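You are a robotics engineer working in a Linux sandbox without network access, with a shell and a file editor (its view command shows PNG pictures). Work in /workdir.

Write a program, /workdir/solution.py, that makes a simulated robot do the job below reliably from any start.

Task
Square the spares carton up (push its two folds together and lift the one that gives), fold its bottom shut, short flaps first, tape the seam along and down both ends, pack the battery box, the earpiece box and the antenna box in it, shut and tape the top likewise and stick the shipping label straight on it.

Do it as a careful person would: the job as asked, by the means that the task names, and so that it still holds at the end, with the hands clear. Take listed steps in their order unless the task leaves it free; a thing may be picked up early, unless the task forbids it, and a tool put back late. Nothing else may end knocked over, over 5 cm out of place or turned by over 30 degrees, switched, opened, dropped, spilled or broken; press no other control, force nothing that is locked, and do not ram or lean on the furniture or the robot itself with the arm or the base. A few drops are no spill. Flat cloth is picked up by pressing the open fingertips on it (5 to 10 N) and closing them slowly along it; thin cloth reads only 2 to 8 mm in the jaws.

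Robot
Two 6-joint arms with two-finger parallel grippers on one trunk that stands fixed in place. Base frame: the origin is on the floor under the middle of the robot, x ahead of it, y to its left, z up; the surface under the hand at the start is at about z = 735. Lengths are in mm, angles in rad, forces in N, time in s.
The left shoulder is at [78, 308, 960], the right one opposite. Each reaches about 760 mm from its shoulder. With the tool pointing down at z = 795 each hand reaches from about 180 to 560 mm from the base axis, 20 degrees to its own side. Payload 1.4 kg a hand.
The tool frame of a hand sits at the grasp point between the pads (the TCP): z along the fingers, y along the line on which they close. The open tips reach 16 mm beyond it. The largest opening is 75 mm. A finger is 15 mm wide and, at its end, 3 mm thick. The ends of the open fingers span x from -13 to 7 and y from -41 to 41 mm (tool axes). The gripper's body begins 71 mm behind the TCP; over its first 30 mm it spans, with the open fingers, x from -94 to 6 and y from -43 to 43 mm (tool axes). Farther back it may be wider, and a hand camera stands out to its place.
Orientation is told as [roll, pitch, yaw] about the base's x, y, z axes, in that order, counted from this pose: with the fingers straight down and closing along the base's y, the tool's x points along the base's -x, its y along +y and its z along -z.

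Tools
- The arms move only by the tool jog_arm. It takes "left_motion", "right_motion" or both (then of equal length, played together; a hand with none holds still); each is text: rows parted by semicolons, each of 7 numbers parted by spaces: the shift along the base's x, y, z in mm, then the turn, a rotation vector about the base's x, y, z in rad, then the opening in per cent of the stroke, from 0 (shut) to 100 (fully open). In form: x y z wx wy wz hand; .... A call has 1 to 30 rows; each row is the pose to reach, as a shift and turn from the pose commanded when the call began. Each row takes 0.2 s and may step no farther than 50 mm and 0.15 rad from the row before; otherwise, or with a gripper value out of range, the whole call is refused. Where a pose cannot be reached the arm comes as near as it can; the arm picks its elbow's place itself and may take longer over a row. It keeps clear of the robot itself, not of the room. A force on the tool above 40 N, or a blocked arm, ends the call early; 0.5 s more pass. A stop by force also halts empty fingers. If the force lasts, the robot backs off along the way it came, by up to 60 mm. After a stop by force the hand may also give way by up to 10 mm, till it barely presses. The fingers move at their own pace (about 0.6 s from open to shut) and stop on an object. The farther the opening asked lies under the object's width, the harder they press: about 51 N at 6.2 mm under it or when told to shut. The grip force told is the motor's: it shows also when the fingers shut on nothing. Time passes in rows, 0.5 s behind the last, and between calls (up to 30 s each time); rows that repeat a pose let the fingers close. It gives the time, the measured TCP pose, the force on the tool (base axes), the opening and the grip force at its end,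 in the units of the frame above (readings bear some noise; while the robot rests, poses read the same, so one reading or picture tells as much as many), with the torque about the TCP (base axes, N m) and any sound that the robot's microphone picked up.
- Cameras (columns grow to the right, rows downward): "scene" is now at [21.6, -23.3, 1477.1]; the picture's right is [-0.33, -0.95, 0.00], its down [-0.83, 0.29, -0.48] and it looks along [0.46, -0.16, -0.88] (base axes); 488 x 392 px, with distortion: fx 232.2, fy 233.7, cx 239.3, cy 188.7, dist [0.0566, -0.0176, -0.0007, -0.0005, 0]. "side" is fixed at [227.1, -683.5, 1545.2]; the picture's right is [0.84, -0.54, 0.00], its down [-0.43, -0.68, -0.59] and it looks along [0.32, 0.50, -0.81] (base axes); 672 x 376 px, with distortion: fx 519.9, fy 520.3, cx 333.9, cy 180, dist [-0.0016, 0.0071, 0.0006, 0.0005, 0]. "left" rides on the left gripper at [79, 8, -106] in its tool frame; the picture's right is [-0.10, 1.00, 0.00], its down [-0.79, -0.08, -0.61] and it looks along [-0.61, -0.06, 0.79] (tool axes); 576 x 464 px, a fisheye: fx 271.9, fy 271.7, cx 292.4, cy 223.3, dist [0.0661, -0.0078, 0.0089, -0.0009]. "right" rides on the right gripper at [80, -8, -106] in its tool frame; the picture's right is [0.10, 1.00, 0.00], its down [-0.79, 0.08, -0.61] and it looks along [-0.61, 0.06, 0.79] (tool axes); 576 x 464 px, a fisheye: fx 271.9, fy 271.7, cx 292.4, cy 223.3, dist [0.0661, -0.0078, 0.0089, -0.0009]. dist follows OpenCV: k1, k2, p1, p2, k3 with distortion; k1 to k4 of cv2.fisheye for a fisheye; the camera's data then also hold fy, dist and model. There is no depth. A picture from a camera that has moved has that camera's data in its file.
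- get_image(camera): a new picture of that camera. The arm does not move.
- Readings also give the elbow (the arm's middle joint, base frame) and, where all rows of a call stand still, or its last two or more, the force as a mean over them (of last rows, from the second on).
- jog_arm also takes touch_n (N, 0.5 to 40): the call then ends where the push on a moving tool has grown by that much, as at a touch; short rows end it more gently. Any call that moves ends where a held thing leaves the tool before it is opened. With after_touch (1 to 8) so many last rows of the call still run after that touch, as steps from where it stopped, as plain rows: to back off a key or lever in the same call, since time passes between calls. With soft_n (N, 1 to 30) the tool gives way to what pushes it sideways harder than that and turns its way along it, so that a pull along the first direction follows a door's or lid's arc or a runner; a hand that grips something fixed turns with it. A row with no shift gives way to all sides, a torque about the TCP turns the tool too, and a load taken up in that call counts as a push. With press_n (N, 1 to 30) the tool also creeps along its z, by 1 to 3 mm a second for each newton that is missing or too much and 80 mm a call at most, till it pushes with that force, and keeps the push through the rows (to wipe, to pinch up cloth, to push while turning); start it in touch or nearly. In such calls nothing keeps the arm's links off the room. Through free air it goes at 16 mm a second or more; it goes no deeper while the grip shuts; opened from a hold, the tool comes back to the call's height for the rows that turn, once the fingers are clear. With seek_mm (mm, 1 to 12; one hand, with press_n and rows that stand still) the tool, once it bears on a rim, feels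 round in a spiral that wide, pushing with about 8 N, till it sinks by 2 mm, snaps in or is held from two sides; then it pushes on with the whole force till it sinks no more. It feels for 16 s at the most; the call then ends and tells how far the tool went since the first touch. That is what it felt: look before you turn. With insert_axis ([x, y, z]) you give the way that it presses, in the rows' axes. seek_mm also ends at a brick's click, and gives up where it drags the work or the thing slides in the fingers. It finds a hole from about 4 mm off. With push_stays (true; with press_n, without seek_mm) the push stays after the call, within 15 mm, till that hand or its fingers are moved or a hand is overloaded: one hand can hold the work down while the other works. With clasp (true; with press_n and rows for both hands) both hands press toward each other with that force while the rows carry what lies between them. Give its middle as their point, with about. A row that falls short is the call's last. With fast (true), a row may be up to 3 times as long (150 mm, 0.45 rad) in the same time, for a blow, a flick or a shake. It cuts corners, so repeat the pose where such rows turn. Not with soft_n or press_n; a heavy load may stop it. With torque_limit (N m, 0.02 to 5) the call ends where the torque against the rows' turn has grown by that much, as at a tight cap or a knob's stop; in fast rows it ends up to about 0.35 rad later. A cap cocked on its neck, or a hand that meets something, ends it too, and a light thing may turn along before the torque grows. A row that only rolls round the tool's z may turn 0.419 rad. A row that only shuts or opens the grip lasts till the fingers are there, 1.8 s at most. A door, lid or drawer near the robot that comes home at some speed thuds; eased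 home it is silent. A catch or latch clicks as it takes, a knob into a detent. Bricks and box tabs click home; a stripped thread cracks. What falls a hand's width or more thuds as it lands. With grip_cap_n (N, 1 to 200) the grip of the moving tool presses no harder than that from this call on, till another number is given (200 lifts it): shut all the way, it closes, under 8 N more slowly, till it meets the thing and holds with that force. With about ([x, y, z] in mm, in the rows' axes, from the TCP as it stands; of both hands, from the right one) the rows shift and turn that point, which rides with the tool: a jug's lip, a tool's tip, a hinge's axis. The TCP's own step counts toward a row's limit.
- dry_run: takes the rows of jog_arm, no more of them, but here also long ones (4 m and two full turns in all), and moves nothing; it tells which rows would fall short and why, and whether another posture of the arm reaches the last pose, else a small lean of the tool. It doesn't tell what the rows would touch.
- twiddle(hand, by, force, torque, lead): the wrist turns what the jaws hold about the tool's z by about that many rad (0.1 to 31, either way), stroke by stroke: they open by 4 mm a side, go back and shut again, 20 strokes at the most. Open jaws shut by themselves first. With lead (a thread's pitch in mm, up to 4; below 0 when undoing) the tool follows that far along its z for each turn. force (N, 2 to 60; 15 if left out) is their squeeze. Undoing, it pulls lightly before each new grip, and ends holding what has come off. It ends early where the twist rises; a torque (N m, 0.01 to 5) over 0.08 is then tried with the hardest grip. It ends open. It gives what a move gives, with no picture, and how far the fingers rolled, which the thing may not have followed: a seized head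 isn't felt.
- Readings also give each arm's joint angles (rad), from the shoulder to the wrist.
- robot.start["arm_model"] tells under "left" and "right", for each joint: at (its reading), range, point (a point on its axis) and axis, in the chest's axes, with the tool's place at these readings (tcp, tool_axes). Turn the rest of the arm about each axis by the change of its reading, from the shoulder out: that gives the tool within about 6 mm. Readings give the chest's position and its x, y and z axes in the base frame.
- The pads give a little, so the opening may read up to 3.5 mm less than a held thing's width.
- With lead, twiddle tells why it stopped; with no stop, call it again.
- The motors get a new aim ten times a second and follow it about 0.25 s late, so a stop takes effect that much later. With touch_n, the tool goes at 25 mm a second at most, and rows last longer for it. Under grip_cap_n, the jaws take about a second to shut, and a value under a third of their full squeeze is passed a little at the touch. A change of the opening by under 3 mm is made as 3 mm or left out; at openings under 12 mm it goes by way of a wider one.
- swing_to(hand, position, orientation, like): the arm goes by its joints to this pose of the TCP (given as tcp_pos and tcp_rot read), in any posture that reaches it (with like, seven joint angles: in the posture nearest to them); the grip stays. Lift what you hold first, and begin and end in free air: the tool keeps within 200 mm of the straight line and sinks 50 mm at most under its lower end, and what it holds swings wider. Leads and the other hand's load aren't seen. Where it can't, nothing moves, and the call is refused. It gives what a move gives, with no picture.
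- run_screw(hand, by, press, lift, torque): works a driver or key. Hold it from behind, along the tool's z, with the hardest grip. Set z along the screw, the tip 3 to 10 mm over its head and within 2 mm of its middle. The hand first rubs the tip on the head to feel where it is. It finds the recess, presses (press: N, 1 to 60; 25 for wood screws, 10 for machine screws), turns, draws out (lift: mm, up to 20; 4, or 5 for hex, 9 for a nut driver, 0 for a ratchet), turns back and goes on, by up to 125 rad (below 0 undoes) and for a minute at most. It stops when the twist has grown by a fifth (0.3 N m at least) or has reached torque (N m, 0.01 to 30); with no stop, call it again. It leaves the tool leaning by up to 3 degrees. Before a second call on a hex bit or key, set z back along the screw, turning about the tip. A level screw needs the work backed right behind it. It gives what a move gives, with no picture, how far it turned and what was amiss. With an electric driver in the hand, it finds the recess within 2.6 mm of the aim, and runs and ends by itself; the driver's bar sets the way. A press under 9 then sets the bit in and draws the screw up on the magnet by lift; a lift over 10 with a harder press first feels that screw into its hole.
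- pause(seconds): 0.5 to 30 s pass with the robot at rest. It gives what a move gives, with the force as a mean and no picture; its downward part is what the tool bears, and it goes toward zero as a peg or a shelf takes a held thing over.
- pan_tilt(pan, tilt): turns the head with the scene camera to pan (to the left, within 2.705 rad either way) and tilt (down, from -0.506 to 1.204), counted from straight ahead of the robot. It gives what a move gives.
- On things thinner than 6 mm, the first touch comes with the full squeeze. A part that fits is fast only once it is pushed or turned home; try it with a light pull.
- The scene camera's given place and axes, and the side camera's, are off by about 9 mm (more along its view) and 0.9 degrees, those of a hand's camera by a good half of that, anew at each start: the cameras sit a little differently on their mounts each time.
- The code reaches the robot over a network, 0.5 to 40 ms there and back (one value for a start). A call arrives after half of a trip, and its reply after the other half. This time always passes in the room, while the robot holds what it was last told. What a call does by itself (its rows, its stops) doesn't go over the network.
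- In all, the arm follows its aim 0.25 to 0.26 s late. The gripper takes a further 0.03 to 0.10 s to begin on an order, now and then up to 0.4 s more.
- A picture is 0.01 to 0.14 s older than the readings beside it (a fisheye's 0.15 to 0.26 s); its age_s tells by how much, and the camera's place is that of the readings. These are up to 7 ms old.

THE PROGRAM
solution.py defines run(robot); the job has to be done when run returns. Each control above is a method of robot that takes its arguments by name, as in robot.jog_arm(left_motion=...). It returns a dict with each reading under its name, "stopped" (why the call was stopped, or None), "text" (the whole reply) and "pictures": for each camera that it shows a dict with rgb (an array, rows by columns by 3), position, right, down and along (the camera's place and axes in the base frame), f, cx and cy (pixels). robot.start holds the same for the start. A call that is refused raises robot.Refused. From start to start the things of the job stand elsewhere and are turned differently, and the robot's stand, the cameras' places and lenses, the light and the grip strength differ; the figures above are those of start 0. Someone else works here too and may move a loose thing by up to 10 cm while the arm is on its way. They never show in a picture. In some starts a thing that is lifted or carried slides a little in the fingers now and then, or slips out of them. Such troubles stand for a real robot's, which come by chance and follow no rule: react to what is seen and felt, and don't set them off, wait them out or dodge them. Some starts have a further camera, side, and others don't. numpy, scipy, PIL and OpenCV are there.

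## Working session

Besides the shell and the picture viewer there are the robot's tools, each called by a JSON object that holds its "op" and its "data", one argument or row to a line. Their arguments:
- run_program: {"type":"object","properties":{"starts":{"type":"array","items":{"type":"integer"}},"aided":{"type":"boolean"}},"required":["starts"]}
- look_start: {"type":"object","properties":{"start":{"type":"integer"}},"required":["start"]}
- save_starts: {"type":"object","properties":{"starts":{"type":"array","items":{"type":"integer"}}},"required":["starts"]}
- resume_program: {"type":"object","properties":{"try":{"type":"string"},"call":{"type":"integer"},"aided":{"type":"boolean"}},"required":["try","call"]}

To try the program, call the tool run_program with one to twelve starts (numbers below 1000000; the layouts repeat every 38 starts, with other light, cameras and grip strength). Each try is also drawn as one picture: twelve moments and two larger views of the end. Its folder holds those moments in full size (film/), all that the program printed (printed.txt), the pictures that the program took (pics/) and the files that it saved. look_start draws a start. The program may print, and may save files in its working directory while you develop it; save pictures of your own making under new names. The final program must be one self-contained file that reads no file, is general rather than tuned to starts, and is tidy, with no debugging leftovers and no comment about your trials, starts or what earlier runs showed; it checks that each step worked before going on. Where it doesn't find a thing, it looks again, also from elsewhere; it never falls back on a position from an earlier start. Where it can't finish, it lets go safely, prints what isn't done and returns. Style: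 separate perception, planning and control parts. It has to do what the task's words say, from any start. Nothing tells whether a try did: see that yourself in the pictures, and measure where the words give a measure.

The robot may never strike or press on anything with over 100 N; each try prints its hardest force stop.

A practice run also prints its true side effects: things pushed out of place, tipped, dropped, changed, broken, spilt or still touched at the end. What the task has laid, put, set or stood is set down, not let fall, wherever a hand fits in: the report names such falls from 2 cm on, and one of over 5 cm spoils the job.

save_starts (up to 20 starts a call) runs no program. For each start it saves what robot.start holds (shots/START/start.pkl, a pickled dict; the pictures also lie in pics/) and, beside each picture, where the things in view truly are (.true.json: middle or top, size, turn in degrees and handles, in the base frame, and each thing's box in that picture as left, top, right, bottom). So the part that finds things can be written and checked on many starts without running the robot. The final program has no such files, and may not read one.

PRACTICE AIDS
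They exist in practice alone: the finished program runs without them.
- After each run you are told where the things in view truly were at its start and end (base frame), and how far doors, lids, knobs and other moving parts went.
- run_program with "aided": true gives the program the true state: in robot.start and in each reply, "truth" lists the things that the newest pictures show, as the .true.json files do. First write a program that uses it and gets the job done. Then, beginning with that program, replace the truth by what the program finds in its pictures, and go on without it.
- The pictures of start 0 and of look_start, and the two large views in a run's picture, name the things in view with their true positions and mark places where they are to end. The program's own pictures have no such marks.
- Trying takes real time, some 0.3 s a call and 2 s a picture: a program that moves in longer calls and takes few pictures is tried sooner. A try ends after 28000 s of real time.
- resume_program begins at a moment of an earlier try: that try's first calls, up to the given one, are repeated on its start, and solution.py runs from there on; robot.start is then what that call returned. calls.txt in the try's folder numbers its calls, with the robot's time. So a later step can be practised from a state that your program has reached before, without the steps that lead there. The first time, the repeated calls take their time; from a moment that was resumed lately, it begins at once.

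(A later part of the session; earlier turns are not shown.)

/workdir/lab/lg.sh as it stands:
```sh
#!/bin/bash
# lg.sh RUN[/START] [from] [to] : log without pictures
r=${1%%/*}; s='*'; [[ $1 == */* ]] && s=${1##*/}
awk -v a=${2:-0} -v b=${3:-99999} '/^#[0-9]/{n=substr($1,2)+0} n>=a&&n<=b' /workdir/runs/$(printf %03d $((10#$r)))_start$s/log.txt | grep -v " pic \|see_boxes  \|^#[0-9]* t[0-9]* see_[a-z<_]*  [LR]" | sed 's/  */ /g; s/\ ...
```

{"op": "run_program", "data": {
  "starts": [0,2,3,5,6,18,27,7],
  "aided": true
}}

```text
start 0: the program ran to its end; ended at 517 s after 364 calls; force stops 0; side effects: ship carton on the floor; ship battery on the floor; ship earpiece on the floor; ship antenna on the floor; picture: runs/095_start0/film.png
truly, at the start (base frame, mm): battery box middle [464.0, -25.0, 749.0], turned 2.0 degrees; spares carton inside top [455.0, -195.0, 823.0], turned -90.0 degrees; earpiece box middle [484.0, 137.0, 751.0], turned 156.0 degrees; antenna box middle [388.0, 114.0, 748.0], turned -113.0 degrees; shipping label middle [650.0, 50.0, 810.0], turned -90.0 degrees; spares carton left bottom flap middle [410.0, -160.0, 744.0], turned to 0.0 degrees (shut 90.0, open 0.0); spares carton front bottom flap middle [406.0, -195.0, 737.0], turned to 0.0 degrees (shut 90.0, open 0.0); spares carton left wall middle [500.0, -160.0, 744.0], turned to 2.0 degrees (shut 90.0, open 0.0); spares carton back bottom flap middle [406.0, -365.0, 747.0], turned to 0.0 degrees (shut 90.0, open 0.0); spares carton right bottom flap middle [410.0, -400.0, 740.0], turned to -0.0 degrees (shut 90.0, open 0.0); spares carton back wall middle [500.0, -365.0, 747.0], turned to 178.0 degrees (shut 90.0, open 0.0); spares carton left top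 flap middle [590.0, -160.0, 744.0], turned to 0.0 degrees (shut 90.0, open 0.0); spares carton front top flap middle [594.0, -195.0, 737.0], turned to 0.0 degrees (shut 90.0, open 0.0); spares carton right wall middle [500.0, -400.0, 740.0], turned to 2.0 degrees (shut 90.0, open 0.0); spares carton back top flap middle [594.0, -365.0, 747.0], turned to 0.0 degrees (shut 90.0, open 0.0)
truly, at the end (base frame, mm): spares carton middle [-50.0, 238.0, 123.0], turned -87.0 degrees; battery box middle [410.0, 330.0, 14.0], turned 50.0 degrees; spares carton inside top [-99.0, 323.0, 128.0], turned -87.0 degrees; earpiece box middle [675.0, 338.0, 16.0], turned -120.0 degrees; antenna box middle [240.0, 179.0, 17.0], turned -99.0 degrees; shipping label middle [650.0, 50.0, 810.0], turned -90.0 degrees; red tape gun middle [430.0, -637.0, 764.0], turned 33.0 degrees
truly, parts that move: spares carton left bottom flap turns from 90 (shut) to 0 (open) degrees: 0 at the start, -1.3 to 0 on the way, -1.2 at the end; spares carton front bottom flap turns from 90 (shut) to 0 (open) degrees: 0 at the start, -3.4 to 0.2 on the way, -1.4 at the end; spares carton left wall turns from 90 (shut) to 0 (open) degrees: 2 at the start, 2 to 135 on the way, 88.1 at the end; spares carton back bottom flap turns from 90 (shut) to 0 (open) degrees: 0 at the start, -9.2 to 7.4 on the way, -2.8 at the end; spares carton right bottom flap turns from 90 (shut) to 0 (open) degrees: -0 at the start, -0 to 39.8 on the way, 21.2 at the end; spares carton back wall turns from 90 (shut) to 0 (open) degrees: 178 at the start, 45 to 178 on the way, 91.9 at the end; spares carton left top flap turns from 90 (shut) to 0 (open) degrees: 0 at the start, -0.6 to 0 on the way, -0.5 at the end; spares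 carton front top flap turns from 90 (shut) to 0 (open) degrees: 0 at the start, 0 to 1.5 on the way, 0.6 at the end
#290 Trouble: a move ended early: right hand out of reach, approached as far as the arm can.
#291 Trouble: a move ended early: left hand out of reach, approached as far as the arm can.
#293 Trouble: a move ended early: right hand out of reach, approached as far as the arm can.

start 2: the program ran to its end; ended at 197 s after 156 calls; force stops 0; side effects: none; picture: runs/095_start2/film.png
truly, at the start (base frame, mm): spares carton middle [469.0, -236.0, 737.0], turned -99.0 degrees; battery box middle [399.0, -10.0, 749.0], turned -22.0 degrees; spares carton inside top [425.0, -229.0, 823.0], turned -99.0 degrees; earpiece box middle [375.0, 135.0, 751.0], turned -84.0 degrees; antenna box middle [530.0, -31.0, 748.0], turned -146.0 degrees; shipping label middle [665.0, 59.0, 810.0], turned -88.0 degrees; spares carton front bottom flap middle [377.0, -221.0, 737.0], turned to 0.0 degrees (shut 90.0, open 0.0); spares carton left bottom flap middle [386.0, -187.0, 744.0], turned to 0.0 degrees (shut 90.0, open 0.0); spares carton back bottom flap middle [350.0, -389.0, 747.0], turned to 0.0 degrees (shut 90.0, open 0.0); spares carton right bottom flap middle [348.0, -424.0, 740.0], turned to -0.0 degrees (shut 90.0, open 0.0); spares carton left wall middle [475.0, -201.0, 744.0], turned to 2.0 degrees (shut 90.0, open 0.0); spares carton back wall middle [442.0, -403.0, 747.0], turned to 178.0 degrees (shut 90.0, open 0.0); spares carton right wall middle [437.0, -438.0, 740.0], turned to 2.0 degrees (shut 90.0, open 0.0); spares carton left top flap middle [564.0, -215.0, 744.0], turned to 0.0 degrees (shut 90.0, open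 0.0); spares carton front top flap middle [562.0, -251.0, 737.0], turned to 0.0 degrees (shut 90.0, open 0.0); spares carton back top flap middle [535.0, -418.0, 747.0], turned to 0.0 degrees (shut 90.0, open 0.0)
truly, at the end (base frame, mm): spares carton middle [442.0, -210.0, 737.0], turned -95.0 degrees; battery box middle [542.0, 90.0, 749.0], turned -58.0 degrees; spares carton inside top [397.0, -206.0, 823.0], turned -95.0 degrees; earpiece box middle [375.0, 135.0, 751.0], turned -84.0 degrees; antenna box middle [493.0, 179.0, 748.0], turned -139.0 degrees; shipping label middle [665.0, 59.0, 810.0], turned -88.0 degrees; red tape gun middle [432.0, -637.0, 764.0], turned 32.0 degrees; spares carton right bottom flap middle [334.0, -406.0, 740.0], turned to -0.0 degrees (shut 90.0, open 0.0); spares carton back bottom flap middle [333.0, -371.0, 747.0], turned to 0.0 degrees (shut 90.0, open 0.0); spares carton right wall middle [424.0, -414.0, 740.0], turned to 2.0 degrees (shut 90.0, open 0.0); spares carton back wall middle [427.0, -379.0, 747.0], turned to 178.0 degrees (shut 90.0, open 0.0); spares carton right top flap middle [513.0, -422.0, 740.0], turned to -0.0 degrees (shut 90.0, open 0.0); spares carton back top flap middle [520.0, -388.0, 747.0], turned to 0.0 degrees (shut 90.0, open 0.0); spares carton front bottom flap middle [348.0, -202.0, 737.0], turned to 0.0 degrees (shut 90.0, open 0.0)
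truly, parts that move: spares carton front bottom flap turns from 90 (shut) to 0 (open) degrees: 0 at the start, 0 to 0 on the way, 0 at the end; spares carton left bottom flap turns from 90 (shut) to 0 (open) degrees: 0 at the start, 0 to 0 on the way, 0 at the end; spares carton back bottom flap turns from 90 (shut) to 0 (open) degrees: 0 at the start, 0 to 0 on the way, 0 at the end; spares carton right bottom flap turns from 90 (shut) to 0 (open) degrees: -0 at the start, -0 to -0 on the way, -0 at the end; spares carton left wall turns from 90 (shut) to 0 (open) degrees: 2 at the start, 2 to 2 on the way, 2 at the end; spares carton back wall turns from 90 (shut) to 0 (open) degrees: 178 at the start, 178 to 178 on the way, 178 at the end; spares carton right wall turns from 90 (shut) to 0 (open) degrees: 2 at the start, 2 to 2 on the way, 2 at the end; spares carton left top flap turns from 90 (shut) to 0 (open) degrees: 0 at the start, 0 to 0 on the way, 0 at the end
#86 Trouble: the fingertips slipped off the antenna box.
#99 Trouble: the fingertips slipped off the antenna box.
#147 Trouble: the right arm has no room to square the carton up.

start 3: the program ran to its end; ended at 413 s after 273 calls; force stops 0; side effects: ship carton on the floor; ship battery on the floor; ship antenna on the floor; picture: runs/095_start3/film.png
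truly, at the start (base frame, mm): spares carton middle [537.0, -185.0, 737.0], turned -95.0 degrees; battery box middle [631.0, -2.0, 749.0], turned 3.0 degrees; spares carton inside top [492.0, -181.0, 823.0], turned -95.0 degrees; earpiece box middle [654.0, 159.0, 751.0], turned -179.0 degrees; antenna box middle [502.0, 131.0, 748.0], turned 165.0 degrees; shipping label middle [776.0, 73.0, 810.0], turned -72.0 degrees; spares carton left bottom flap middle [450.0, -142.0, 744.0], turned to 0.0 degrees (shut 90.0, open 0.0); spares carton front bottom flap middle [443.0, -177.0, 737.0], turned to 0.0 degrees (shut 90.0, open 0.0); spares carton back bottom flap middle [429.0, -346.0, 747.0], turned to 0.0 degrees (shut 90.0, open 0.0); spares carton left wall middle [540.0, -150.0, 744.0], turned to 2.0 degrees (shut 90.0, open 0.0); spares carton right bottom flap middle [430.0, -381.0, 740.0], turned to -0.0 degrees (shut 90.0, open 0.0); spares carton back wall middle [523.0, -354.0, 747.0], turned to 178.0 degrees (shut 90.0, open 0.0); spares carton right wall middle [520.0, -389.0, 740.0], turned to 2.0 degrees (shut 90.0, open 0.0); spares carton left top flap middle [630.0, -157.0, 744.0], turned to 0.0 degrees (shut 90.0, open 0.0); spares carton front top flap middle [630.0, -192.0, 737.0], turned to 0.0 degrees (shut 90.0, open 0.0)
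truly, at the end (base frame, mm): spares carton middle [-15.0, 412.0, 123.0], turned -117.0 degrees; battery box middle [478.0, 323.0, 14.0], turned 1.0 degrees; earpiece box middle [637.0, 189.0, 751.0], turned 157.0 degrees; antenna box middle [331.0, 321.0, 13.0], turned 154.0 degrees; shipping label middle [776.0, 73.0, 810.0], turned -72.0 degrees
truly, parts that move: spares carton left bottom flap turns from 90 (shut) to 0 (open) degrees: 0 at the start, -2 to 0.1 on the way, -1.3 at the end; spares carton front bottom flap turns from 90 (shut) to 0 (open) degrees: 0 at the start, -6.6 to 0 on the way, -1.4 at the end; spares carton back bottom flap turns from 90 (shut) to 0 (open) degrees: 0 at the start, -10.5 to 9.7 on the way, -5 at the end; spares carton left wall turns from 90 (shut) to 0 (open) degrees: 2 at the start, 2 to 135 on the way, 92.2 at the end; spares carton right bottom flap turns from 90 (shut) to 0 (open) degrees: -0 at the start, -0 to 33.9 on the way, 16.8 at the end; spares carton back wall turns from 90 (shut) to 0 (open) degrees: 178 at the start, 45 to 178 on the way, 87.8 at the end; spares carton right wall turns from 90 (shut) to 0 (open) degrees: 2 at the start, 2 to 135 on the way, 92.2 at the end; spares carton left top flap turns from 90 (shut) to 0 (open) degrees: 0 at the start, -1.3 to 0 on the way, -1.3 at the end
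#69 Trouble: the gun is not where it was.
#126 Trouble: the carton is not where it was.
#198 Trouble: a move ended early: right hand out of reach, approached as far as the arm can.

start 5: the program ran to its end; ended at 367 s after 240 calls; force stops 0; side effects: ship battery on the floor; ship antenna on the floor; picture: runs/095_start5/film.png
truly, at the start (base frame, mm): spares carton middle [450.0, -145.0, 737.0], turned -90.0 degrees; battery box middle [317.0, 175.0, 749.0], turned -114.0 degrees; spares carton inside top [405.0, -145.0, 823.0], turned -90.0 degrees; earpiece box middle [499.0, 41.0, 751.0], turned -142.0 degrees; antenna box middle [459.0, 160.0, 748.0], turned 20.0 degrees; shipping label middle [600.0, 100.0, 810.0], turned -90.0 degrees; spares carton left bottom flap middle [360.0, -110.0, 744.0], turned to 0.0 degrees (shut 90.0, open 0.0); spares carton front bottom flap middle [356.0, -145.0, 737.0], turned to 0.0 degrees (shut 90.0, open 0.0); spares carton left wall middle [450.0, -110.0, 744.0], turned to 2.0 degrees (shut 90.0, open 0.0); spares carton back bottom flap middle [356.0, -315.0, 747.0], turned to 0.0 degrees (shut 90.0, open 0.0); spares carton left top flap middle [540.0, -110.0, 744.0], turned to 0.0 degrees (shut 90.0, open 0.0); spares carton back wall middle [450.0, -315.0, 747.0], turned to 178.0 degrees (shut 90.0, open 0.0); spares carton right bottom flap middle [360.0, -350.0, 740.0], turned to -0.0 degrees (shut 90.0, open 0.0); spares carton front top flap middle [544.0, -145.0, 737.0], turned to 0.0 degrees (shut 90.0, open 0.0); label feeder middle [626.0, 100.0, 772.0], turned -90.0 degrees; spares carton right wall middle [450.0, -350.0, 740.0], turned to 2.0 degrees (shut 90.0,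 open 0.0)
truly, at the end (base frame, mm): spares carton middle [281.0, 775.0, 175.0], turned -20.0 degrees; battery box middle [91.0, 321.0, 14.0], turned 167.0 degrees; earpiece box middle [266.0, 90.0, 751.0], turned -81.0 degrees; antenna box middle [522.0, 624.0, 13.0], turned 11.0 degrees; shipping label middle [600.0, 100.0, 810.0], turned -90.0 degrees; red tape gun middle [397.0, -627.0, 764.0], turned 41.0 degrees
truly, parts that move: spares carton left bottom flap turns from 90 (shut) to 0 (open) degrees: 0 at the start, -1 to 0 on the way, -1 at the end; spares carton front bottom flap turns from 90 (shut) to 0 (open) degrees: 0 at the start, -6.1 to 0 on the way, -1.3 at the end; spares carton left wall turns from 90 (shut) to 0 (open) degrees: 2 at the start, 2 to 135 on the way, 90.9 at the end; spares carton back bottom flap turns from 90 (shut) to 0 (open) degrees: 0 at the start, -9.9 to 9.8 on the way, -4.1 at the end; spares carton left top flap turns from 90 (shut) to 0 (open) degrees: 0 at the start, -0.4 to 0.5 on the way, 0.5 at the end; spares carton back wall turns from 90 (shut) to 0 (open) degrees: 178 at the start, 45 to 178 on the way, 89.1 at the end; spares carton right bottom flap turns from 90 (shut) to 0 (open) degrees: -0 at the start, -0 to 44.1 on the way, 22.5 at the end; spares carton front top flap turns from 90 (shut) to 0 (open) degrees: 0 at the start, 0 to 1.9 on the way, 0.3 at the end
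#166 Trouble: a move ended early: right hand out of reach, approached as far as the arm can.
#167 Trouble: a move ended early: left hand out of reach, approached as far as the arm can.
#169 Trouble: a move ended early: right hand out of reach, approached as far as the arm can.

start 6: the program ran to its end; ended at 396 s after 268 calls; force stops 0; side effects: ship carton on the floor; ship battery on the floor; ship earpiece on the floor; ship antenna on the floor; picture: runs/095_start6/film.png
truly, at the start (base frame, mm): spares carton middle [471.0, -204.0, 737.0], turned -91.0 degrees; battery box middle [416.0, 49.0, 749.0], turned 176.0 degrees; spares carton inside top [427.0, -203.0, 823.0], turned -91.0 degrees; earpiece box middle [546.0, -18.0, 751.0], turned 176.0 degrees; antenna box middle [567.0, 146.0, 748.0], turned -29.0 degrees; shipping label middle [679.0, 94.0, 810.0], turned -89.0 degrees; spares carton left bottom flap middle [382.0, -167.0, 744.0], turned to 0.0 degrees (shut 90.0, open 0.0); spares carton front bottom flap middle [377.0, -202.0, 737.0], turned to 0.0 degrees (shut 90.0, open 0.0); spares carton left wall middle [472.0, -169.0, 744.0], turned to 2.0 degrees (shut 90.0, open 0.0); spares carton back bottom flap middle [374.0, -372.0, 747.0], turned to 0.0 degrees (shut 90.0, open 0.0); spares carton back wall middle [468.0, -374.0, 747.0], turned to 178.0 degrees (shut 90.0, open 0.0); spares carton right bottom flap middle [377.0, -407.0, 740.0], turned to -0.0 degrees (shut 90.0, open 0.0); spares carton left top flap middle [562.0, -171.0, 744.0], turned to 0.0 degrees (shut 90.0, open 0.0); spares carton front top flap middle [565.0, -206.0, 737.0], turned to 0.0 degrees (shut 90.0, open 0.0); spares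 carton right wall middle [467.0, -409.0, 740.0], turned to 2.0 degrees (shut 90.0, open 0.0); spares carton back top flap middle [561.0, -376.0, 747.0], turned to 0.0 degrees (shut 90.0, open 0.0)
truly, at the end (base frame, mm): spares carton middle [44.0, 375.0, 124.0], turned -100.0 degrees; battery box middle [406.0, 300.0, 14.0], turned -126.0 degrees; earpiece box middle [702.0, 497.0, 25.0], turned 104.0 degrees; antenna box middle [624.0, 353.0, 17.0], turned -159.0 degrees; shipping label middle [679.0, 94.0, 810.0], turned -89.0 degrees; red tape gun middle [447.0, -615.0, 764.0], turned 36.0 degrees
truly, parts that move: spares carton left bottom flap turns from 90 (shut) to 0 (open) degrees: 0 at the start, -1.7 to 0 on the way, -1.4 at the end; spares carton front bottom flap turns from 90 (shut) to 0 (open) degrees: 0 at the start, -5.9 to 0.1 on the way, -1.4 at the end; spares carton left wall turns from 90 (shut) to 0 (open) degrees: 2 at the start, 2 to 135 on the way, 89.9 at the end; spares carton back bottom flap turns from 90 (shut) to 0 (open) degrees: 0 at the start, -10.2 to 9 on the way, -3.8 at the end; spares carton back wall turns from 90 (shut) to 0 (open) degrees: 178 at the start, 45 to 178 on the way, 90.1 at the end; spares carton right bottom flap turns from 90 (shut) to 0 (open) degrees: -0 at the start, -0 to 33 on the way, 16.4 at the end; spares carton left top flap turns from 90 (shut) to 0 (open) degrees: 0 at the start, -0.1 to 0 on the way, -0.1 at the end; spares carton front top flap turns from 90 (shut) to 0 (open) degrees: 0 at the start, 0 to 2 on the way, -0 at the end
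#194 Trouble: a move ended early: right hand out of reach, approached as far as the arm can.
#195 Trouble: a move ended early: left hand out of reach, approached as far as the arm can.
#197 Trouble: a move ended early: right hand out of reach, approached as far as the arm can.

start 18: the program ran to its end; ended at 561 s after 403 calls; force stops 0; side effects: ship battery on the floor; ship earpiece on the floor; ship antenna on the floor; picture: runs/095_start18/film.png
truly, at the start (base frame, mm): spares carton middle [515.0, -261.0, 737.0], turned -92.0 degrees; battery box middle [454.0, -61.0, 749.0], turned -18.0 degrees; spares carton inside top [471.0, -259.0, 823.0], turned -92.0 degrees; earpiece box middle [604.0, -65.0, 751.0], turned -56.0 degrees; antenna box middle [442.0, 84.0, 748.0], turned 110.0 degrees; shipping label middle [718.0, 52.0, 810.0], turned -73.0 degrees; spares carton left bottom flap middle [426.0, -223.0, 744.0], turned to 0.0 degrees (shut 90.0, open 0.0); spares carton front bottom flap middle [421.0, -258.0, 737.0], turned to 0.0 degrees (shut 90.0, open 0.0); spares carton left wall middle [516.0, -226.0, 744.0], turned to 2.0 degrees (shut 90.0, open 0.0); spares carton back bottom flap middle [417.0, -428.0, 747.0], turned to 0.0 degrees (shut 90.0, open 0.0); spares carton right bottom flap middle [419.0, -463.0, 740.0], turned to -0.0 degrees (shut 90.0, open 0.0); spares carton back wall middle [510.0, -430.0, 747.0], turned to 178.0 degrees (shut 90.0, open 0.0); spares carton left top flap middle [606.0, -228.0, 744.0], turned to 0.0 degrees (shut 90.0, open 0.0); spares carton front top flap middle [609.0, -263.0, 737.0], turned to 0.0 degrees (shut 90.0, open 0.0); spares carton right wall middle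 [509.0, -466.0, 740.0], turned to 2.0 degrees (shut 90.0, open 0.0); spares carton back top flap middle [604.0, -433.0, 747.0], turned to 0.0 degrees (shut 90.0, open 0.0)
truly, at the end (base frame, mm): battery box middle [553.0, 193.0, 26.0], turned 99.0 degrees; spares carton inside top [210.0, 503.0, 181.0], turned -25.0 degrees; earpiece box middle [564.0, 309.0, 16.0], turned -11.0 degrees; antenna box middle [394.0, 369.0, 17.0], turned -69.0 degrees; shipping label middle [718.0, 52.0, 810.0], turned -73.0 degrees
truly, parts that move: spares carton left bottom flap turns from 90 (shut) to 0 (open) degrees: 0 at the start, -4.5 to 0 on the way, -1.3 at the end; spares carton front bottom flap turns from 90 (shut) to 0 (open) degrees: 0 at the start, -18.7 to 0 on the way, -18.7 at the end; spares carton left wall turns from 90 (shut) to 0 (open) degrees: 2 at the start, 2 to 134.2 on the way, 88.8 at the end; spares carton back bottom flap turns from 90 (shut) to 0 (open) degrees: 0 at the start, -9.7 to 10.3 on the way, -2.9 at the end; spares carton right bottom flap turns from 90 (shut) to 0 (open) degrees: -0 at the start, -0 to 51.2 on the way, 25 at the end; spares carton back wall turns from 90 (shut) to 0 (open) degrees: 178 at the start, 45.8 to 178 on the way, 91.2 at the end; spares carton left top flap turns from 90 (shut) to 0 (open) degrees: 0 at the start, -1.3 to 0 on the way, -1.3 at the end; spares carton front top flap turns from 90 (shut) to 0 (open) degrees: 0 at the start, -2.9 to 2 on the way, -1.3 at the end
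#96 Trouble: the fingertips slipped off the battery box.
#336 Trouble: the right flap does not give.
#337 Trouble: a move ended early: left hand out of reach, approached as far as the arm can.

start 27: the program ran to its end; ended at 158 s after 142 calls; force stops 0; side effects: none; picture: runs/095_start27/film.png
truly, at the start (base frame, mm): spares carton middle [400.0, -195.0, 737.0], turned -90.0 degrees; battery box middle [413.0, -3.0, 749.0], turned -147.0 degrees; spares carton inside top [355.0, -195.0, 823.0], turned -90.0 degrees; earpiece box middle [492.0, 173.0, 751.0], turned 6.0 degrees; antenna box middle [275.0, 130.0, 748.0], turned -44.0 degrees; shipping label middle [550.0, 50.0, 810.0], turned -90.0 degrees; spares carton left bottom flap middle [310.0, -160.0, 744.0], turned to 0.0 degrees (shut 90.0, open 0.0); spares carton front bottom flap middle [306.0, -195.0, 737.0], turned to 0.0 degrees (shut 90.0, open 0.0); spares carton left wall middle [400.0, -160.0, 744.0], turned to 2.0 degrees (shut 90.0, open 0.0); spares carton back bottom flap middle [306.0, -365.0, 747.0], turned to 0.0 degrees (shut 90.0, open 0.0); spares carton left top flap middle [490.0, -160.0, 744.0], turned to 0.0 degrees (shut 90.0, open 0.0); spares carton front top flap middle [494.0, -195.0, 737.0], turned to 0.0 degrees (shut 90.0, open 0.0); spares carton back wall middle [400.0, -365.0, 747.0], turned to 178.0 degrees (shut 90.0, open 0.0); spares carton right bottom flap middle [310.0, -400.0, 740.0], turned to -0.0 degrees (shut 90.0, open 0.0); spares carton right wall middle [400.0, -400.0, 740.0], turned to 2.0 degrees (shut 90.0, open 0.0); spares carton back top flap middle [494.0, -365.0, 747.0], turned to 0.0 degrees (shut 90.0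, open 0.0)
truly, at the end (base frame, mm): spares carton middle [423.0, -222.0, 737.0], turned -91.0 degrees; battery box middle [269.0, 25.0, 749.0], turned -147.0 degrees; spares carton inside top [378.0, -221.0, 823.0], turned -91.0 degrees; earpiece box middle [459.0, 158.0, 751.0], turned 6.0 degrees; antenna box middle [287.0, 140.0, 748.0], turned -39.0 degrees; shipping label middle [550.0, 50.0, 810.0], turned -90.0 degrees; red tape gun middle [373.0, -658.0, 764.0], turned 37.0 degrees; spares carton right bottom flap middle [329.0, -425.0, 740.0], turned to -0.0 degrees (shut 90.0, open 0.0); spares carton back bottom flap middle [326.0, -390.0, 747.0], turned to 0.0 degrees (shut 90.0, open 0.0); spares carton right wall middle [419.0, -427.0, 740.0], turned to 2.0 degrees (shut 90.0, open 0.0); spares carton back wall middle [420.0, -392.0, 747.0], turned to 178.0 degrees (shut 90.0, open 0.0); spares carton right top flap middle [509.0, -429.0, 740.0], turned to -0.0 degrees (shut 90.0, open 0.0); spares carton back top flap middle [514.0, -394.0, 747.0], turned to 0.0 degrees (shut 90.0, open 0.0); spares carton front bottom flap middle [329.0, -220.0, 737.0], turned to 0.0 degrees (shut 90.0, open 0.0); spares carton left bottom flap middle [334.0, -185.0, 744.0], turned to 0.0 degrees (shut 90.0, open 0.0)
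truly, parts that move: spares carton left bottom flap turns from 90 (shut) to 0 (open) degrees: 0 at the start, 0 to 0 on the way, 0 at the end; spares carton front bottom flap turns from 90 (shut) to 0 (open) degrees: 0 at the start, 0 to 0 on the way, 0 at the end; spares carton left wall turns from 90 (shut) to 0 (open) degrees: 2 at the start, 2 to 2 on the way, 2 at the end; spares carton back bottom flap turns from 90 (shut) to 0 (open) degrees: 0 at the start, 0 to 0 on the way, 0 at the end; spares carton left top flap turns from 90 (shut) to 0 (open) degrees: 0 at the start, 0 to 0 on the way, 0 at the end; spares carton front top flap turns from 90 (shut) to 0 (open) degrees: 0 at the start, 0 to 0 on the way, 0 at the end; spares carton back wall turns from 90 (shut) to 0 (open) degrees: 178 at the start, 178 to 178 on the way, 178 at the end; spares carton right bottom flap turns from 90 (shut) to 0 (open) degrees: -0 at the start, -0 to -0 on the way, -0 at the end
#133 Trouble: the left arm has no room to square the carton up.
#137 Trouble: the left arm has no room to square the carton up.
#141 Trouble: the left arm has no room to square the carton up.

start 7: the program ran to its end; ended at 398 s after 256 calls; force stops 0; side effects: ship battery on the floor; ship antenna on the floor; picture: runs/095_start7/film.png
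truly, at the start (base frame, mm): spares carton middle [516.0, -115.0, 737.0], turned -98.0 degrees; battery box middle [405.0, 62.0, 749.0], turned -1.0 degrees; spares carton inside top [472.0, -109.0, 823.0], turned -98.0 degrees; earpiece box middle [508.0, 115.0, 751.0], turned -28.0 degrees; antenna box middle [386.0, 197.0, 748.0], turned 42.0 degrees; shipping label middle [688.0, 81.0, 810.0], turned -109.0 degrees; spares carton front bottom flap middle [423.0, -103.0, 737.0], turned to 0.0 degrees (shut 90.0, open 0.0); spares carton back bottom flap middle [401.0, -271.0, 747.0], turned to 0.0 degrees (shut 90.0, open 0.0); spares carton left bottom flap middle [431.0, -69.0, 744.0], turned to 0.0 degrees (shut 90.0, open 0.0); spares carton back wall middle [494.0, -284.0, 747.0], turned to 178.0 degrees (shut 90.0, open 0.0); spares carton left wall middle [521.0, -80.0, 744.0], turned to 2.0 degrees (shut 90.0, open 0.0); spares carton front top flap middle [609.0, -128.0, 737.0], turned to 0.0 degrees (shut 90.0, open 0.0); spares carton back top flap middle [587.0, -296.0, 747.0], turned to 0.0 degrees (shut 90.0, open 0.0); spares carton left top flap middle [610.0, -92.0, 744.0], turned to 0.0 degrees (shut 90.0, open 0.0)
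truly, at the end (base frame, mm): spares carton middle [169.0, 442.0, 136.0], turned -17.0 degrees; battery box middle [490.0, 337.0, 14.0], turned 7.0 degrees; spares carton inside top [195.0, 525.0, 181.0], turned -17.0 degrees; earpiece box middle [602.0, 240.0, 751.0], turned -48.0 degrees; antenna box middle [234.0, 475.0, 13.0], turned -50.0 degrees; shipping label middle [688.0, 81.0, 810.0], turned -109.0 degrees; red tape gun middle [449.0, -607.0, 764.0], turned 42.0 degrees
truly, parts that move: spares carton front bottom flap turns from 90 (shut) to 0 (open) degrees: 0 at the start, -8.4 to 0 on the way, -1.2 at the end; spares carton back bottom flap turns from 90 (shut) to 0 (open) degrees: 0 at the start, -10.6 to 11.8 on the way, -3.8 at the end; spares carton left bottom flap turns from 90 (shut) to 0 (open) degrees: 0 at the start, -2.3 to 0 on the way, -1.3 at the end; spares carton back wall turns from 90 (shut) to 0 (open) degrees: 178 at the start, 45 to 178 on the way, 88.5 at the end; spares carton left wall turns from 90 (shut) to 0 (open) degrees: 2 at the start, 2 to 135 on the way, 91.5 at the end; spares carton front top flap turns from 90 (shut) to 0 (open) degrees: 0 at the start, -0.4 to 1.4 on the way, -0.4 at the end; spares carton back top flap turns from 90 (shut) to 0 (open) degrees: 0 at the start, 0 to 8.1 on the way, 0.2 at the end; spares carton left top flap turns from 90 (shut) to 0 (open) degrees: 0 at the start, -1.1 to 0 on the way, -0.8 at the end
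#190 Trouble: a move ended early: right hand out of reach, approached as far as the arm can.
#191 Trouble: a move ended early: left hand out of reach, approached as far as the arm can.
#193 Trouble: a move ended early: right hand out of reach, approached as far as the arm can.
```

```bash
cd /workdir && sed -n 319,425p src/job.py; lab/lg.sh 95/5 150 172
```

```text
        else:
            return self.fold_long_flaps()

    def fold_short_flap(self, side):
        """The left hand holds the carton by its back flap, while the right one bears the flap down."""
        arms, angle = self.arms, getattr(self.carton, side)
        self.pinch(workable(towing_way(self.carton, self.carton, self.around('left', 'carton'), -100), 'hold the carton'))
        arms.go(rise=2.5, left=Aim(push=-8 * EZ))
        self.things['carton'] = find_again(self.eyes.picture(), self.carton) or self.carton
        way = workable(short_folding_way(self.carton, side, arms.obstacles('carton') + [arms.balls(['left'], 6)]),
                       'fold a short flap')
        first = min(1 + np.abs(SHORT_FOLD[1:] - angle).argmin(), ON_TIPS)
        arms.loads['right'] = FINGERTIPS
        arms.travel('right', Aim(way.p[first] + 28 * EZ, way.R[first], 0))
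        self.unfolded.add(side)
        if first < ON_TIPS:
            arms.go(step=8, right=[way.aim(i, push=-7 * EZ) for i in range(first, ON_TIPS)])
            tip = way.tip(ON_TIPS) * vec(1, 1, 0) + arms.point('right') * EZ
            if tip[2] > way.tip(ON_TIPS - 1)[2] + 15:
                raise Failed(f'the {side} flap does not give')
            arms.go(rise=3, right=[tip_aim(tip, way.R[i], push=-2.5 * EZ) for i in (ON_TIPS - 1, ON_TIPS)])
        self.overfold_flap(side, way)
        arms.go(right=[way.aim(i, push=ZERO) for i in range(len(SHORT_FOLD) - 2, ON_TIPS - 1, -1)]
                + [Aim(way.p[ON_TIPS - 1] + 50 * EZ, way.R[ON_TIPS - 1])])
        self.things['carton'] = replace(self.carton, **{side: 88})
        self.unpinch()

    def overfold_flap(self, side, way):
        """Holds a short flap far beyond flat for a while, so that it springs back to flat."""
        arms, (crease, axes, _) = self.arms, self.carton.crease(side)
        for i in (ON_TIPS + 1, ON_TIPS + 2):
            for force in range(3, 17, 3):
                arms.go(step=8, right=way.aim(i, push=-force * EZ))
                if arms.point('right')[2] < way.tip(i)[2] + 5:
                    break
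            else:
                raise Failed(f'the {side} flap is stuck')
        arms.go(step=8, turn=0.06, right=[way.aim(i, push=-3 * EZ) for i in range(ON_TIPS + 3, len(SHORT_FOLD))])
        for force in (1, 2, 3, 4.5):
            arms.go(right=Aim(push=force * axes[:, 0] - (3 + force / 2) * EZ))
            outward, _, up = (arms.point('right') - crease) @ axes
            if np.degrees(np.arctan2(-outward, up)) > 143:
                break
        arms.pause(10)
        self.springy.discard(side)

    def fold_long_flaps(self):
        standing = [side for side in LONG_FLAPS if getattr(self.carton, side) < 33]
        if standing:
            self.fold_long_flap(standing[0])
        return not standing

    def fold_long_flap(self, side):
        arms, outward = self.arms, self.carton.crease(side)[1][:, 0]
        way = workable(long_folding_way(self.carton, side, self.around('left', 'carton')), 'fold a long flap')
        down = np.interp(LONG_FOLD, (0, 25, 45, 60, 90), (10, 11, 9, 14, 14))
        inward = np.interp(LONG_FOLD, (0, 10, 20, 45), (0, 3, 3, 0))
        arms.travel('left', way.aim(0, 0))
        self.unfolded.add(side)
        aims = [way.aim(i, 0, -down[i] * EZ - inward[i] * outward) for i in range(len(down))]
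        for first, last in ((1, 1), (2, 4), (5, 5), (6, 6), (7, 9)):
            arms.go(step=10, turn=0.07, left=aims[first:last + 1])
            if arms.point('left')[2] > way.tip(last)[2] + (18 if last < 9 else 25):
                self.springy.update(SHORT_FLAPS)
                raise Failed(f'the {side} flap does not give')
        if arms.point('left')[2] < self.carton.rim - 15:
            raise Failed(f'the fingertips slipped off the {side} flap')
        arms.pause(6)
        arms.go(left=[Aim(push=ZERO), Aim(way.p[-1] + 45 * EZ + 5 * outward),
                      Aim(way.p[-1] + 95 * EZ + 15 * outward, way.R[-3])])
        self.things['carton'] = replace(self.carton, **{side: 52})

    # Taping -----------------------------------------------------------------------------------------------------------

    def tape(self):
        ajar = replace(self.carton, front=52, back=52), {side: (10, 52) for side in self.unfolded}
        carton, spot = self.see_carton(ajar, (self.carton.shut(), {})), self.layout.taping[self.carton.rim]
        self.unfolded = set()
        if carton.front > 80 and self.is_taped():
            return True
        if not self.fold_long_flaps():
            return False
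        if not carton.near(spot, 20, 6) and min(way.score for way in taping_ways(carton, self.layout.obstacles)) < 0.15:
            return self.drag_carton(spot)
        way = gun_way(self.see_gun(), self.around('right', 'gun'))
        if way.score < 0.15 and not self.move_gun(self.layout.ready, 6):
            return False
        self.take_gun(way)
        self.arms.go(right=Aim(self.arms.aims['right'].p + 60 * EZ))
        self.check_gun()
        self.hold_seam()
        Taping(self).run()
        self.put_gun_back()

    def is_taped(self):
        """The head sees the seam and the left end; the right hand has to look at the right end."""
        carton, picture, edge = self.carton, self.eyes.picture(), HALF_LONG - 8
        if (taped_share(picture, carton, (-edge, 0, 4), (edge, 0, 4)) < 0.94
                or taped_share(picture, carton, (-HALF_LONG, 0, -6), (-HALF_LONG, 0, -38)) < 0.85):
            return False
        way = looking_way('right', carton.at(HALF_LONG, 0, -25), carton.a, self.around('right'))
        self.arms.travel('right', workable(way, 'look at the tape').aim(0, 100))
        picture = self.eyes.hand_picture('right')
        return taped_share(picture, find_again(picture, carton) or carton, (HALF_LONG, 0, -6), (HALF_LONG, 0, -38)) > 0.85

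    def hold_seam(self):
        way = workable(seam_holding_way(self.carton, self.arms.obstacles('carton')), 'hold the long flaps')
 SEE carton 446 -172 -89.0 <93.2 | true 444 -180 -89.0 <94.0
#151 t244 stand_up L[267 -94 938] F[1 -1 -2] w52.2 
#152 t247 stand_up L[316 -152 930] F[0 1 0] w19.3 | 444 -180 -89.0 <93.9
#153 t249 stand_up L[320 -154 952] F[0 0 -1] w4.6 | 435 -180 -88.0 <93.4
#154 t255 stand_up L[442 -115 1040] F[-6 6 -3] w2.8 | tilt 75 w [90.3]
#155 t257 stand_up L[498 -79 1005] F[0 0 -1] w2.8 | 442 -138 -57.0 B sk-0.3 LRFB -0 0 0 1
#156 t260 stand_up L[466 -31 1056] F[1 -1 0] w29.9 | 442 -138 -57.0 B sk-0.5 LRFB -0 0 0 1
== 3 stand the carton on end @156 t260 cpu21 real286
 SEE carton 446 -136 -56.4 B sk-1.3 LRFB 0 0 -1 1 | true 442 -139 -57.0 B sk-0.5 LRFB -0 0 0 ?
== 4 fold the bottom shut @158 t264 cpu22 real290
 SEE carton 446 -136 -56.6 B sk-1.2 LRFB 1 1 -1 2 | true 442 -139 -57.0 B sk-0.5 LRFB -0 0 0 ?
#160 t269 pinch L[454 -15 1045] F[5 -3 2] w45.1 | 442 -138 -57.0 B sk-0.5 LRFB -0 0 0 1
#161 t270 pinch L[456 -16 1009] F[1 0 2] w45.1 
#162 t272 pinch L[457 -16 1009] F[0 0 2] w2.8 | 440 -138 -57.0 B sk-0.8 LRFB -0 0 0 1
#163 t274 fold_short_flap L[457 -15 1006] F[-2 1 8] w2.8 
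#165 t279 fold_short_flap R[521 -254 1032] F[-2 -1 -1] 
#166 t283 fold_short_flap R[487 -195 979] F[1 -4 9] {'right hand out of reach, approached as far as the arm can': 'row 18 (row 18: the arm would meet 
!! Trouble: a move ended early: right hand out of reach, approached as far as the arm can.
#167 t284 let_go L[459 -14 1005] F[0 0 6] w2.8 {'left hand out of reach, approached as far as the arm can': 'row 1 (row 1: the arm would meet the othe
!! Trouble: a move ended early: left hand out of reach, approached as far as the arm can.
#168 t285 let_go R[487 -195 979] F[0 -6 8] {'the right forearm leant on something, up to 6 N': ''} 
#169 t286 let_go R[487 -195 979] F[1 -6 9] {'right hand out of reach, approached as far as the arm can': 'row 1 (row 1: the arm would meet the other a
!! Trouble: a move ended early: right hand out of reach, approached as far as the arm can.
== 4 fold the bottom shut @169 t286 cpu24 real322
#171 t292 see_carton swing_to R[295 -543 1004] F[-1 3 -2] 
```

```bash
cd /workdir && cat src/control.py src/eyes.py
```

```text
from planning import *

# ======================================================================================================================
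# Control
# ======================================================================================================================

STIFFNESS = 1000 * vec(80, 80, 80, 10, 10, 10)          # of the joints, in N mm for one rad
RESTS = {'left': (vec(330, 380, 1000), vec(200, 560, 1000)), 'right': (vec(300, -540, 1000), vec(130, -640, 1000))}


class Load:
    """In tool axes: the point that a hand pushes with, and the balance point, weight and balls of what it holds."""

    def __init__(self, point=ZERO, balance=ZERO, weight=0.0, balls=None):
        self.point, self.balance, self.weight, self.balls = point, balance, weight, balls

    def wrench(self, R, push):
        lift = self.weight * EZ
        return np.r_[push + lift, np.cross(R @ self.point, push) + np.cross(R @ self.balance, lift)]


class Arms:
    """Moves the arms. Their joints are springs, so a hand exerts a force by being sent beyond where it is to be."""

    def __init__(self, robot):
        self.robot, self.state = robot, robot.start
        self.things, self.sounds, self.unsure = {}, '', set(HANDS)
        self.sent, self.aims, self.loads = {}, {}, dict.fromkeys(HANDS, Load())
        for hand in HANDS:
            self.accept(hand, min(100.0, self.width(hand) / STROKE))

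    def accept(self, hand, grip):
        """Takes the place where a hand is for the place where it was sent."""
        self.sent[hand], self.aims[hand] = self.reading(hand), Aim(*self.pose(hand), grip, ZERO)

    def reading(self, hand):
        turn = Rotation.from_euler('xyz', self.state[hand + '_tcp_rot']).as_matrix()
        return vec(*self.state[hand + '_tcp_pos']), turn @ DOWN

    def pose(self, hand):
        return tool_pose(hand, self.joints(hand))

    def point(self, hand, in_tool=TIP * EZ):
        p, R = self.pose(hand)
        return p + R @ in_tool

    def joints(self, hand):
        return true_joints(hand, *self.reading(hand))

    def width(self, hand):
        return self.state[hand + '_width']

    def force(self, hand):
        """What the hand exerts, by how far its joints are bent."""
        joints, R, load = self.joints(hand), self.pose(hand)[1], self.loads[hand]
        levers = jacobian(hand, joints).T
        torques = STIFFNESS * (true_joints(hand, *self.sent[hand]) - joints) - levers @ load.wrench(R, ZERO)
        levers = levers[:, :3] + np.cross(levers[:, 3:], R @ load.point)
        trust = vec(1, 1, 1, 6, 6, 6)
        return np.linalg.lstsq(levers * trust[:, None], torques * trust, rcond=None)[0]

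    def tool(self, hand, grip=None):
        return tool_balls(self.width(hand) / STROKE if grip is None else grip, self.loads[hand].balls)

    def balls(self, hands, extra):
        covers = [arm_balls(hand, self.joints(hand), self.tool(hand)) for hand in hands]
        middles, radii = (np.concatenate(part) for part in zip(*covers))
        return Balls(middles, radii + extra * np.where(radii > 30, 1.5, 1))

    def obstacles(self, *without):
        return [block for name, thing in self.things.items() if name not in without for block in thing.blocks()]

    def command(self, hand, aim):
        """The pose to send for an aim."""
        joints, margin = solve(hand, aim.p, aim.R)
        if margin < -0.12:
            raise Failed(f'the {hand} hand cannot reach {aim.p.round()}')
        joints = joints + jacobian(hand, joints).T @ self.loads[hand].wrench(aim.R, aim.push) / STIFFNESS
        motors = np.clip(joints - FLAWS[hand].angles, LOWEST + vec(0, 0, 0.25, 0, 0, 0) + 0.01, HIGHEST - 0.01)
        p, R = tool_pose(hand, motors)
        return p - FLAWS[hand].shift, R

    def call(self, control, **arguments):
        try:
            self.state = getattr(self.robot, control)(**arguments)
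        except self.robot.Refused as refusal:
            raise Failed(f'{control} was refused: {refusal}') from refusal
        self.sounds += f" {self.state.get('heard', '')}"

    def pause(self, seconds):
        self.call('pause', seconds=seconds)

    def play(self, aims, **options):
        """Plays lists of aims of equal length, one list for a hand."""
        rows, last = [], self.sent
        for now in zip(*aims.values()):
            goals = {hand: self.command(hand, aim) for hand, aim in zip(aims, now)}
            parts = 1 + int(max(max(norm(p - last[hand][0]) / 48, norm(rotvec(R @ last[hand][1].T)) / 0.145)
                                for hand, (p, R) in goals.items()))
            rows += [{hand: (between(last[hand], goals[hand], part / parts), aim) for hand, aim in zip(aims, now)}
                     for part in range(1, parts + 1)]
            last = goals
        while rows:
            rows = rows[self.send(rows[:30], options):]

    def send(self, rows, options):
        """Plays rows and tells how many are done with. A hold that is lost on the way is for the caller to check."""
        def text(hand, pose, aim):
            p, R = self.sent[hand]
            return ' '.join(f'{number:.4f}' for number in (*pose[0] - p, *rotvec(pose[1] @ R.T), aim.grip))

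        motions = {hand + '_motion': '; '.join(text(hand, *row[hand]) for row in rows) for hand in rows[0]}
        self.call('jog_arm', **motions, **options)
        trouble = self.state['stopped'] or next((key for key in self.state if 'out of reach' in key), None)
        if not trouble:
            for hand, (pose, aim) in rows[-1].items():
                self.sent[hand], self.aims[hand] = pose, aim
            return len(rows)
        number = re.search(r'row (\d+)', trouble)
        done = int(number[1]) if number else 1
        for hand, (_, aim) in rows[done - 1].items():
            self.accept(hand, aim.grip)
            self.unsure.add(hand)
        if 'left the tool' not in trouble:
            raise Failed(f'a move ended early: {trouble}')
        return max(done - 1, 1)

    def go(self, step=25.0, turn=0.1, rise=4.0, cap=None, **hands):
        """Straight moves through aims, for one hand or both in step. step, turn, rise: mm, rad and N for a row."""
        ways = {hand: [way] if isinstance(way, Aim) else list(way) for hand, way in hands.items()}
        rows = {hand: [self.aims[hand]] for hand in ways}
        for i in range(max(map(len, ways.values()))):
            legs = {hand: (rows[hand][-1], way[min(i, len(way) - 1)].after(rows[hand][-1])) for hand, way in ways.items()}
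            count = 1 + int(0.999 * max(max(norm(b.p - a.p) / step, norm(rotvec(b.R @ a.R.T)) / turn,
                                            norm(b.push - a.push) / rise) for a, b in legs.values()))
            for hand, (a, b) in legs.items():
                rows[hand] += [Aim(*between((a.p, a.R), (b.p, b.R), share), b.grip, a.push + (b.push - a.push) * share)
                               for share in np.arange(1, count + 1) / count]
        self.play({hand: aims[1:] for hand, aims in rows.items()}, **({'grip_cap_n': cap} if cap else {}))

    def jaws(self, hand, *grips, cap=None):
        self.go(cap=cap, **{hand: [Aim(grip=grip) for grip in grips]})

    def travel(self, hand, goal, step=45.0, turn=0.14):
        """Takes a hand through free air to an aim, round what stands in the way."""
        last = self.aims[hand]
        goal = replace(goal.after(last), push=ZERO)
        self.command(hand, goal)
        way = route(hand, solve(hand, last.p, last.R)[0], solve(hand, goal.p, goal.R)[0],
                    self.tool(hand, max(last.grip, goal.grip)), self.obstacles() + [self.balls([OTHER[hand]], 15)])
        if way is None:
            raise Failed(f'the {hand} arm has no free way to {goal.p.round()}')
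        fine = np.vstack([np.linspace(a, b, 60) for a, b in zip(way, way[1:])])
        p, R = tool_pose(hand, fine)
        lengths = np.maximum(norm(np.diff(p, axis=0)) / step, norm(np.diff(R.reshape(-1, 9), axis=0)) / 1.414 / turn)
        passed = np.r_[0, np.cumsum(lengths)]
        marks = np.linspace(0, passed[-1], int(passed[-1]) + 2)[1:]
        joints = np.column_stack([np.interp(marks, passed, angles) for angles in fine.T])
        self.play({hand: [Aim(*tool_pose(hand, row), goal.grip, ZERO) for row in joints]})

    def rest(self, hands=HANDS, wide=False):
        """Takes the hands out of the head camera's view, the one with more room first."""
        def room_of(hand):
            return clearance(hand, self.joints(hand), self.tool(hand), self.obstacles())

        for hand in sorted(hands, key=room_of, reverse=True):
            goal = Aim(RESTS[hand][wide], attitude(20, 0))
            if norm(self.aims[hand].p - goal.p) > 1:
                self.travel(hand, goal)
            if hand in self.unsure:
                p, R = self.command(hand, self.aims[hand])
                self.call('swing_to', hand=hand, position=p.tolist(), like=list(self.state[hand + '_joint angles']),
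                          orientation=Rotation.from_matrix(R @ DOWN).as_euler('xyz').tolist())
                self.sent[hand] = p, R
                self.unsure.remove(hand)

    def let_go(self, hand):
        """Ends a hand's push, opens it unless it is shut, and draws it back and up as far as it can reach."""
        self.loads[hand] = Load()
        if min(norm(self.aims[hand].p - rest) for rest in RESTS[hand]) < 10:
            return
        grip = np.clip(self.width(hand) / STROKE + 15, 60, 100) if self.width(hand) > 1 else 0
        self.go(**{hand: [Aim(push=ZERO), *[Aim(grip=grip)] * 3]})
        for choices in (((45, 10), (30, 0)), ((15, 60), (15, 30))):
            aim = self.aims[hand]
            goals = [aim.p - back * aim.R[:, 2] + up * EZ for back, up in choices]
            goals = [p for p in goals if ease(hand, p[None, None], aim.R[None, None], self.tool(hand), [])[0] > 0]
            if goals:
                self.go(step=15, **{hand: Aim(goals[0])})
from perception import *
from control import *

# ======================================================================================================================
# Looking
# ======================================================================================================================

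GAZES = ((-0.08, 1.15), (-0.4, 1.05), (0.25, 1.1))      # the head's pan and tilt, in rad


class Eyes:
    """Takes pictures and looks for things in them, from other poses if need be."""

    def __init__(self, robot, arms):
        self.robot, self.arms, self.gaze = robot, arms, None
        self.mounts, self.doubted = {}, {}

    def picture(self, gaze=GAZES[0]):
        if gaze != self.gaze:
            self.arms.call('pan_tilt', pan=gaze[0], tilt=gaze[1])
            self.gaze = gaze
        data = self.robot.get_image(camera='scene')['pictures']['scene']
        return Picture(data, self.arms.balls(HANDS, 13), self.mounts.get('scene'))

    def hand_picture(self, hand):
        p, R = self.arms.pose(hand)
        data = carried(self.robot.get_image(camera=hand)['pictures'][hand], self.arms.reading(hand), (p, R))
        fingers = self.arms.tool(hand)[len(HAND_BALLS):]
        return Picture(data, Balls(p + fingers[:, :3] @ R.T, fingers[:, 3]), self.mounts.get(hand))

    def search(self, finder, hands=HANDS):
        """What the finder makes of a picture, with these hands out of the way; None if no view shows it."""
        for wide in (False, True)[:1 + bool(hands)]:
            self.arms.rest(hands, wide)
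            for gaze in GAZES:
                found = finder(self.picture(gaze))
                if found is not None:
                    return found
        return None

    def find(self, name, finder, hands=HANDS):
        """Searches for a thing, and notes it for the arms to keep clear of."""
        thing = self.search(finder, hands)
        if thing is None:
            raise Failed(f'the {name} was not found')
        self.arms.things[name] = thing
        return thing

    def calibrate_head(self):
        self.arms.rest()
        mounts = [mount for mount in (find_mount(self.picture(gaze)) for gaze in GAZES[::-1]) if mount]
        if mounts:
            shifts, turns = zip(*mounts)
            self.mounts['scene'] = np.mean(shifts, 0), Rotation.from_matrix(turns).mean().as_matrix()

    def calibrate_arm(self, hand, see_flat):
        """Measures how an arm differs from its readings, by views of the flat carton from its hand."""
        arms, flat, views = self.arms, see_flat(), []
        for aim in viewing_aims(hand, flat, arms.obstacles() + [arms.balls([OTHER[hand]], 15)]):
            with suppress(Failed):
                arms.travel(hand, aim)
                views.append((self.hand_picture(hand), arms.reading(hand)))
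        if not see_flat().near(flat, 5, 1.5):
            raise Failed('the carton was moved')
        found = fit_arm(hand, views, flat) if views else None
        if found is None:
            raise Failed(f'the {hand} arm could not be measured')
        FLAWS[hand], self.mounts[hand] = found
        arms.aims[hand] = Aim(*arms.pose(hand)).after(arms.aims[hand])

    def confirm(self, name, hand=None):
        """With a hand about to take it: makes sure that nobody has moved a thing, unless a new look has shown that."""
        thing, doubted = self.arms.things[name], self.doubted.pop(name, None)
        if doubted and doubted.near(thing, 15, 10):
            return
        if has_moved(self.hand_picture(hand) if hand else self.picture(), thing, self.arms.things['table']):
            self.doubted[name] = thing
            raise Failed(f'the {name} is not where it was')
```

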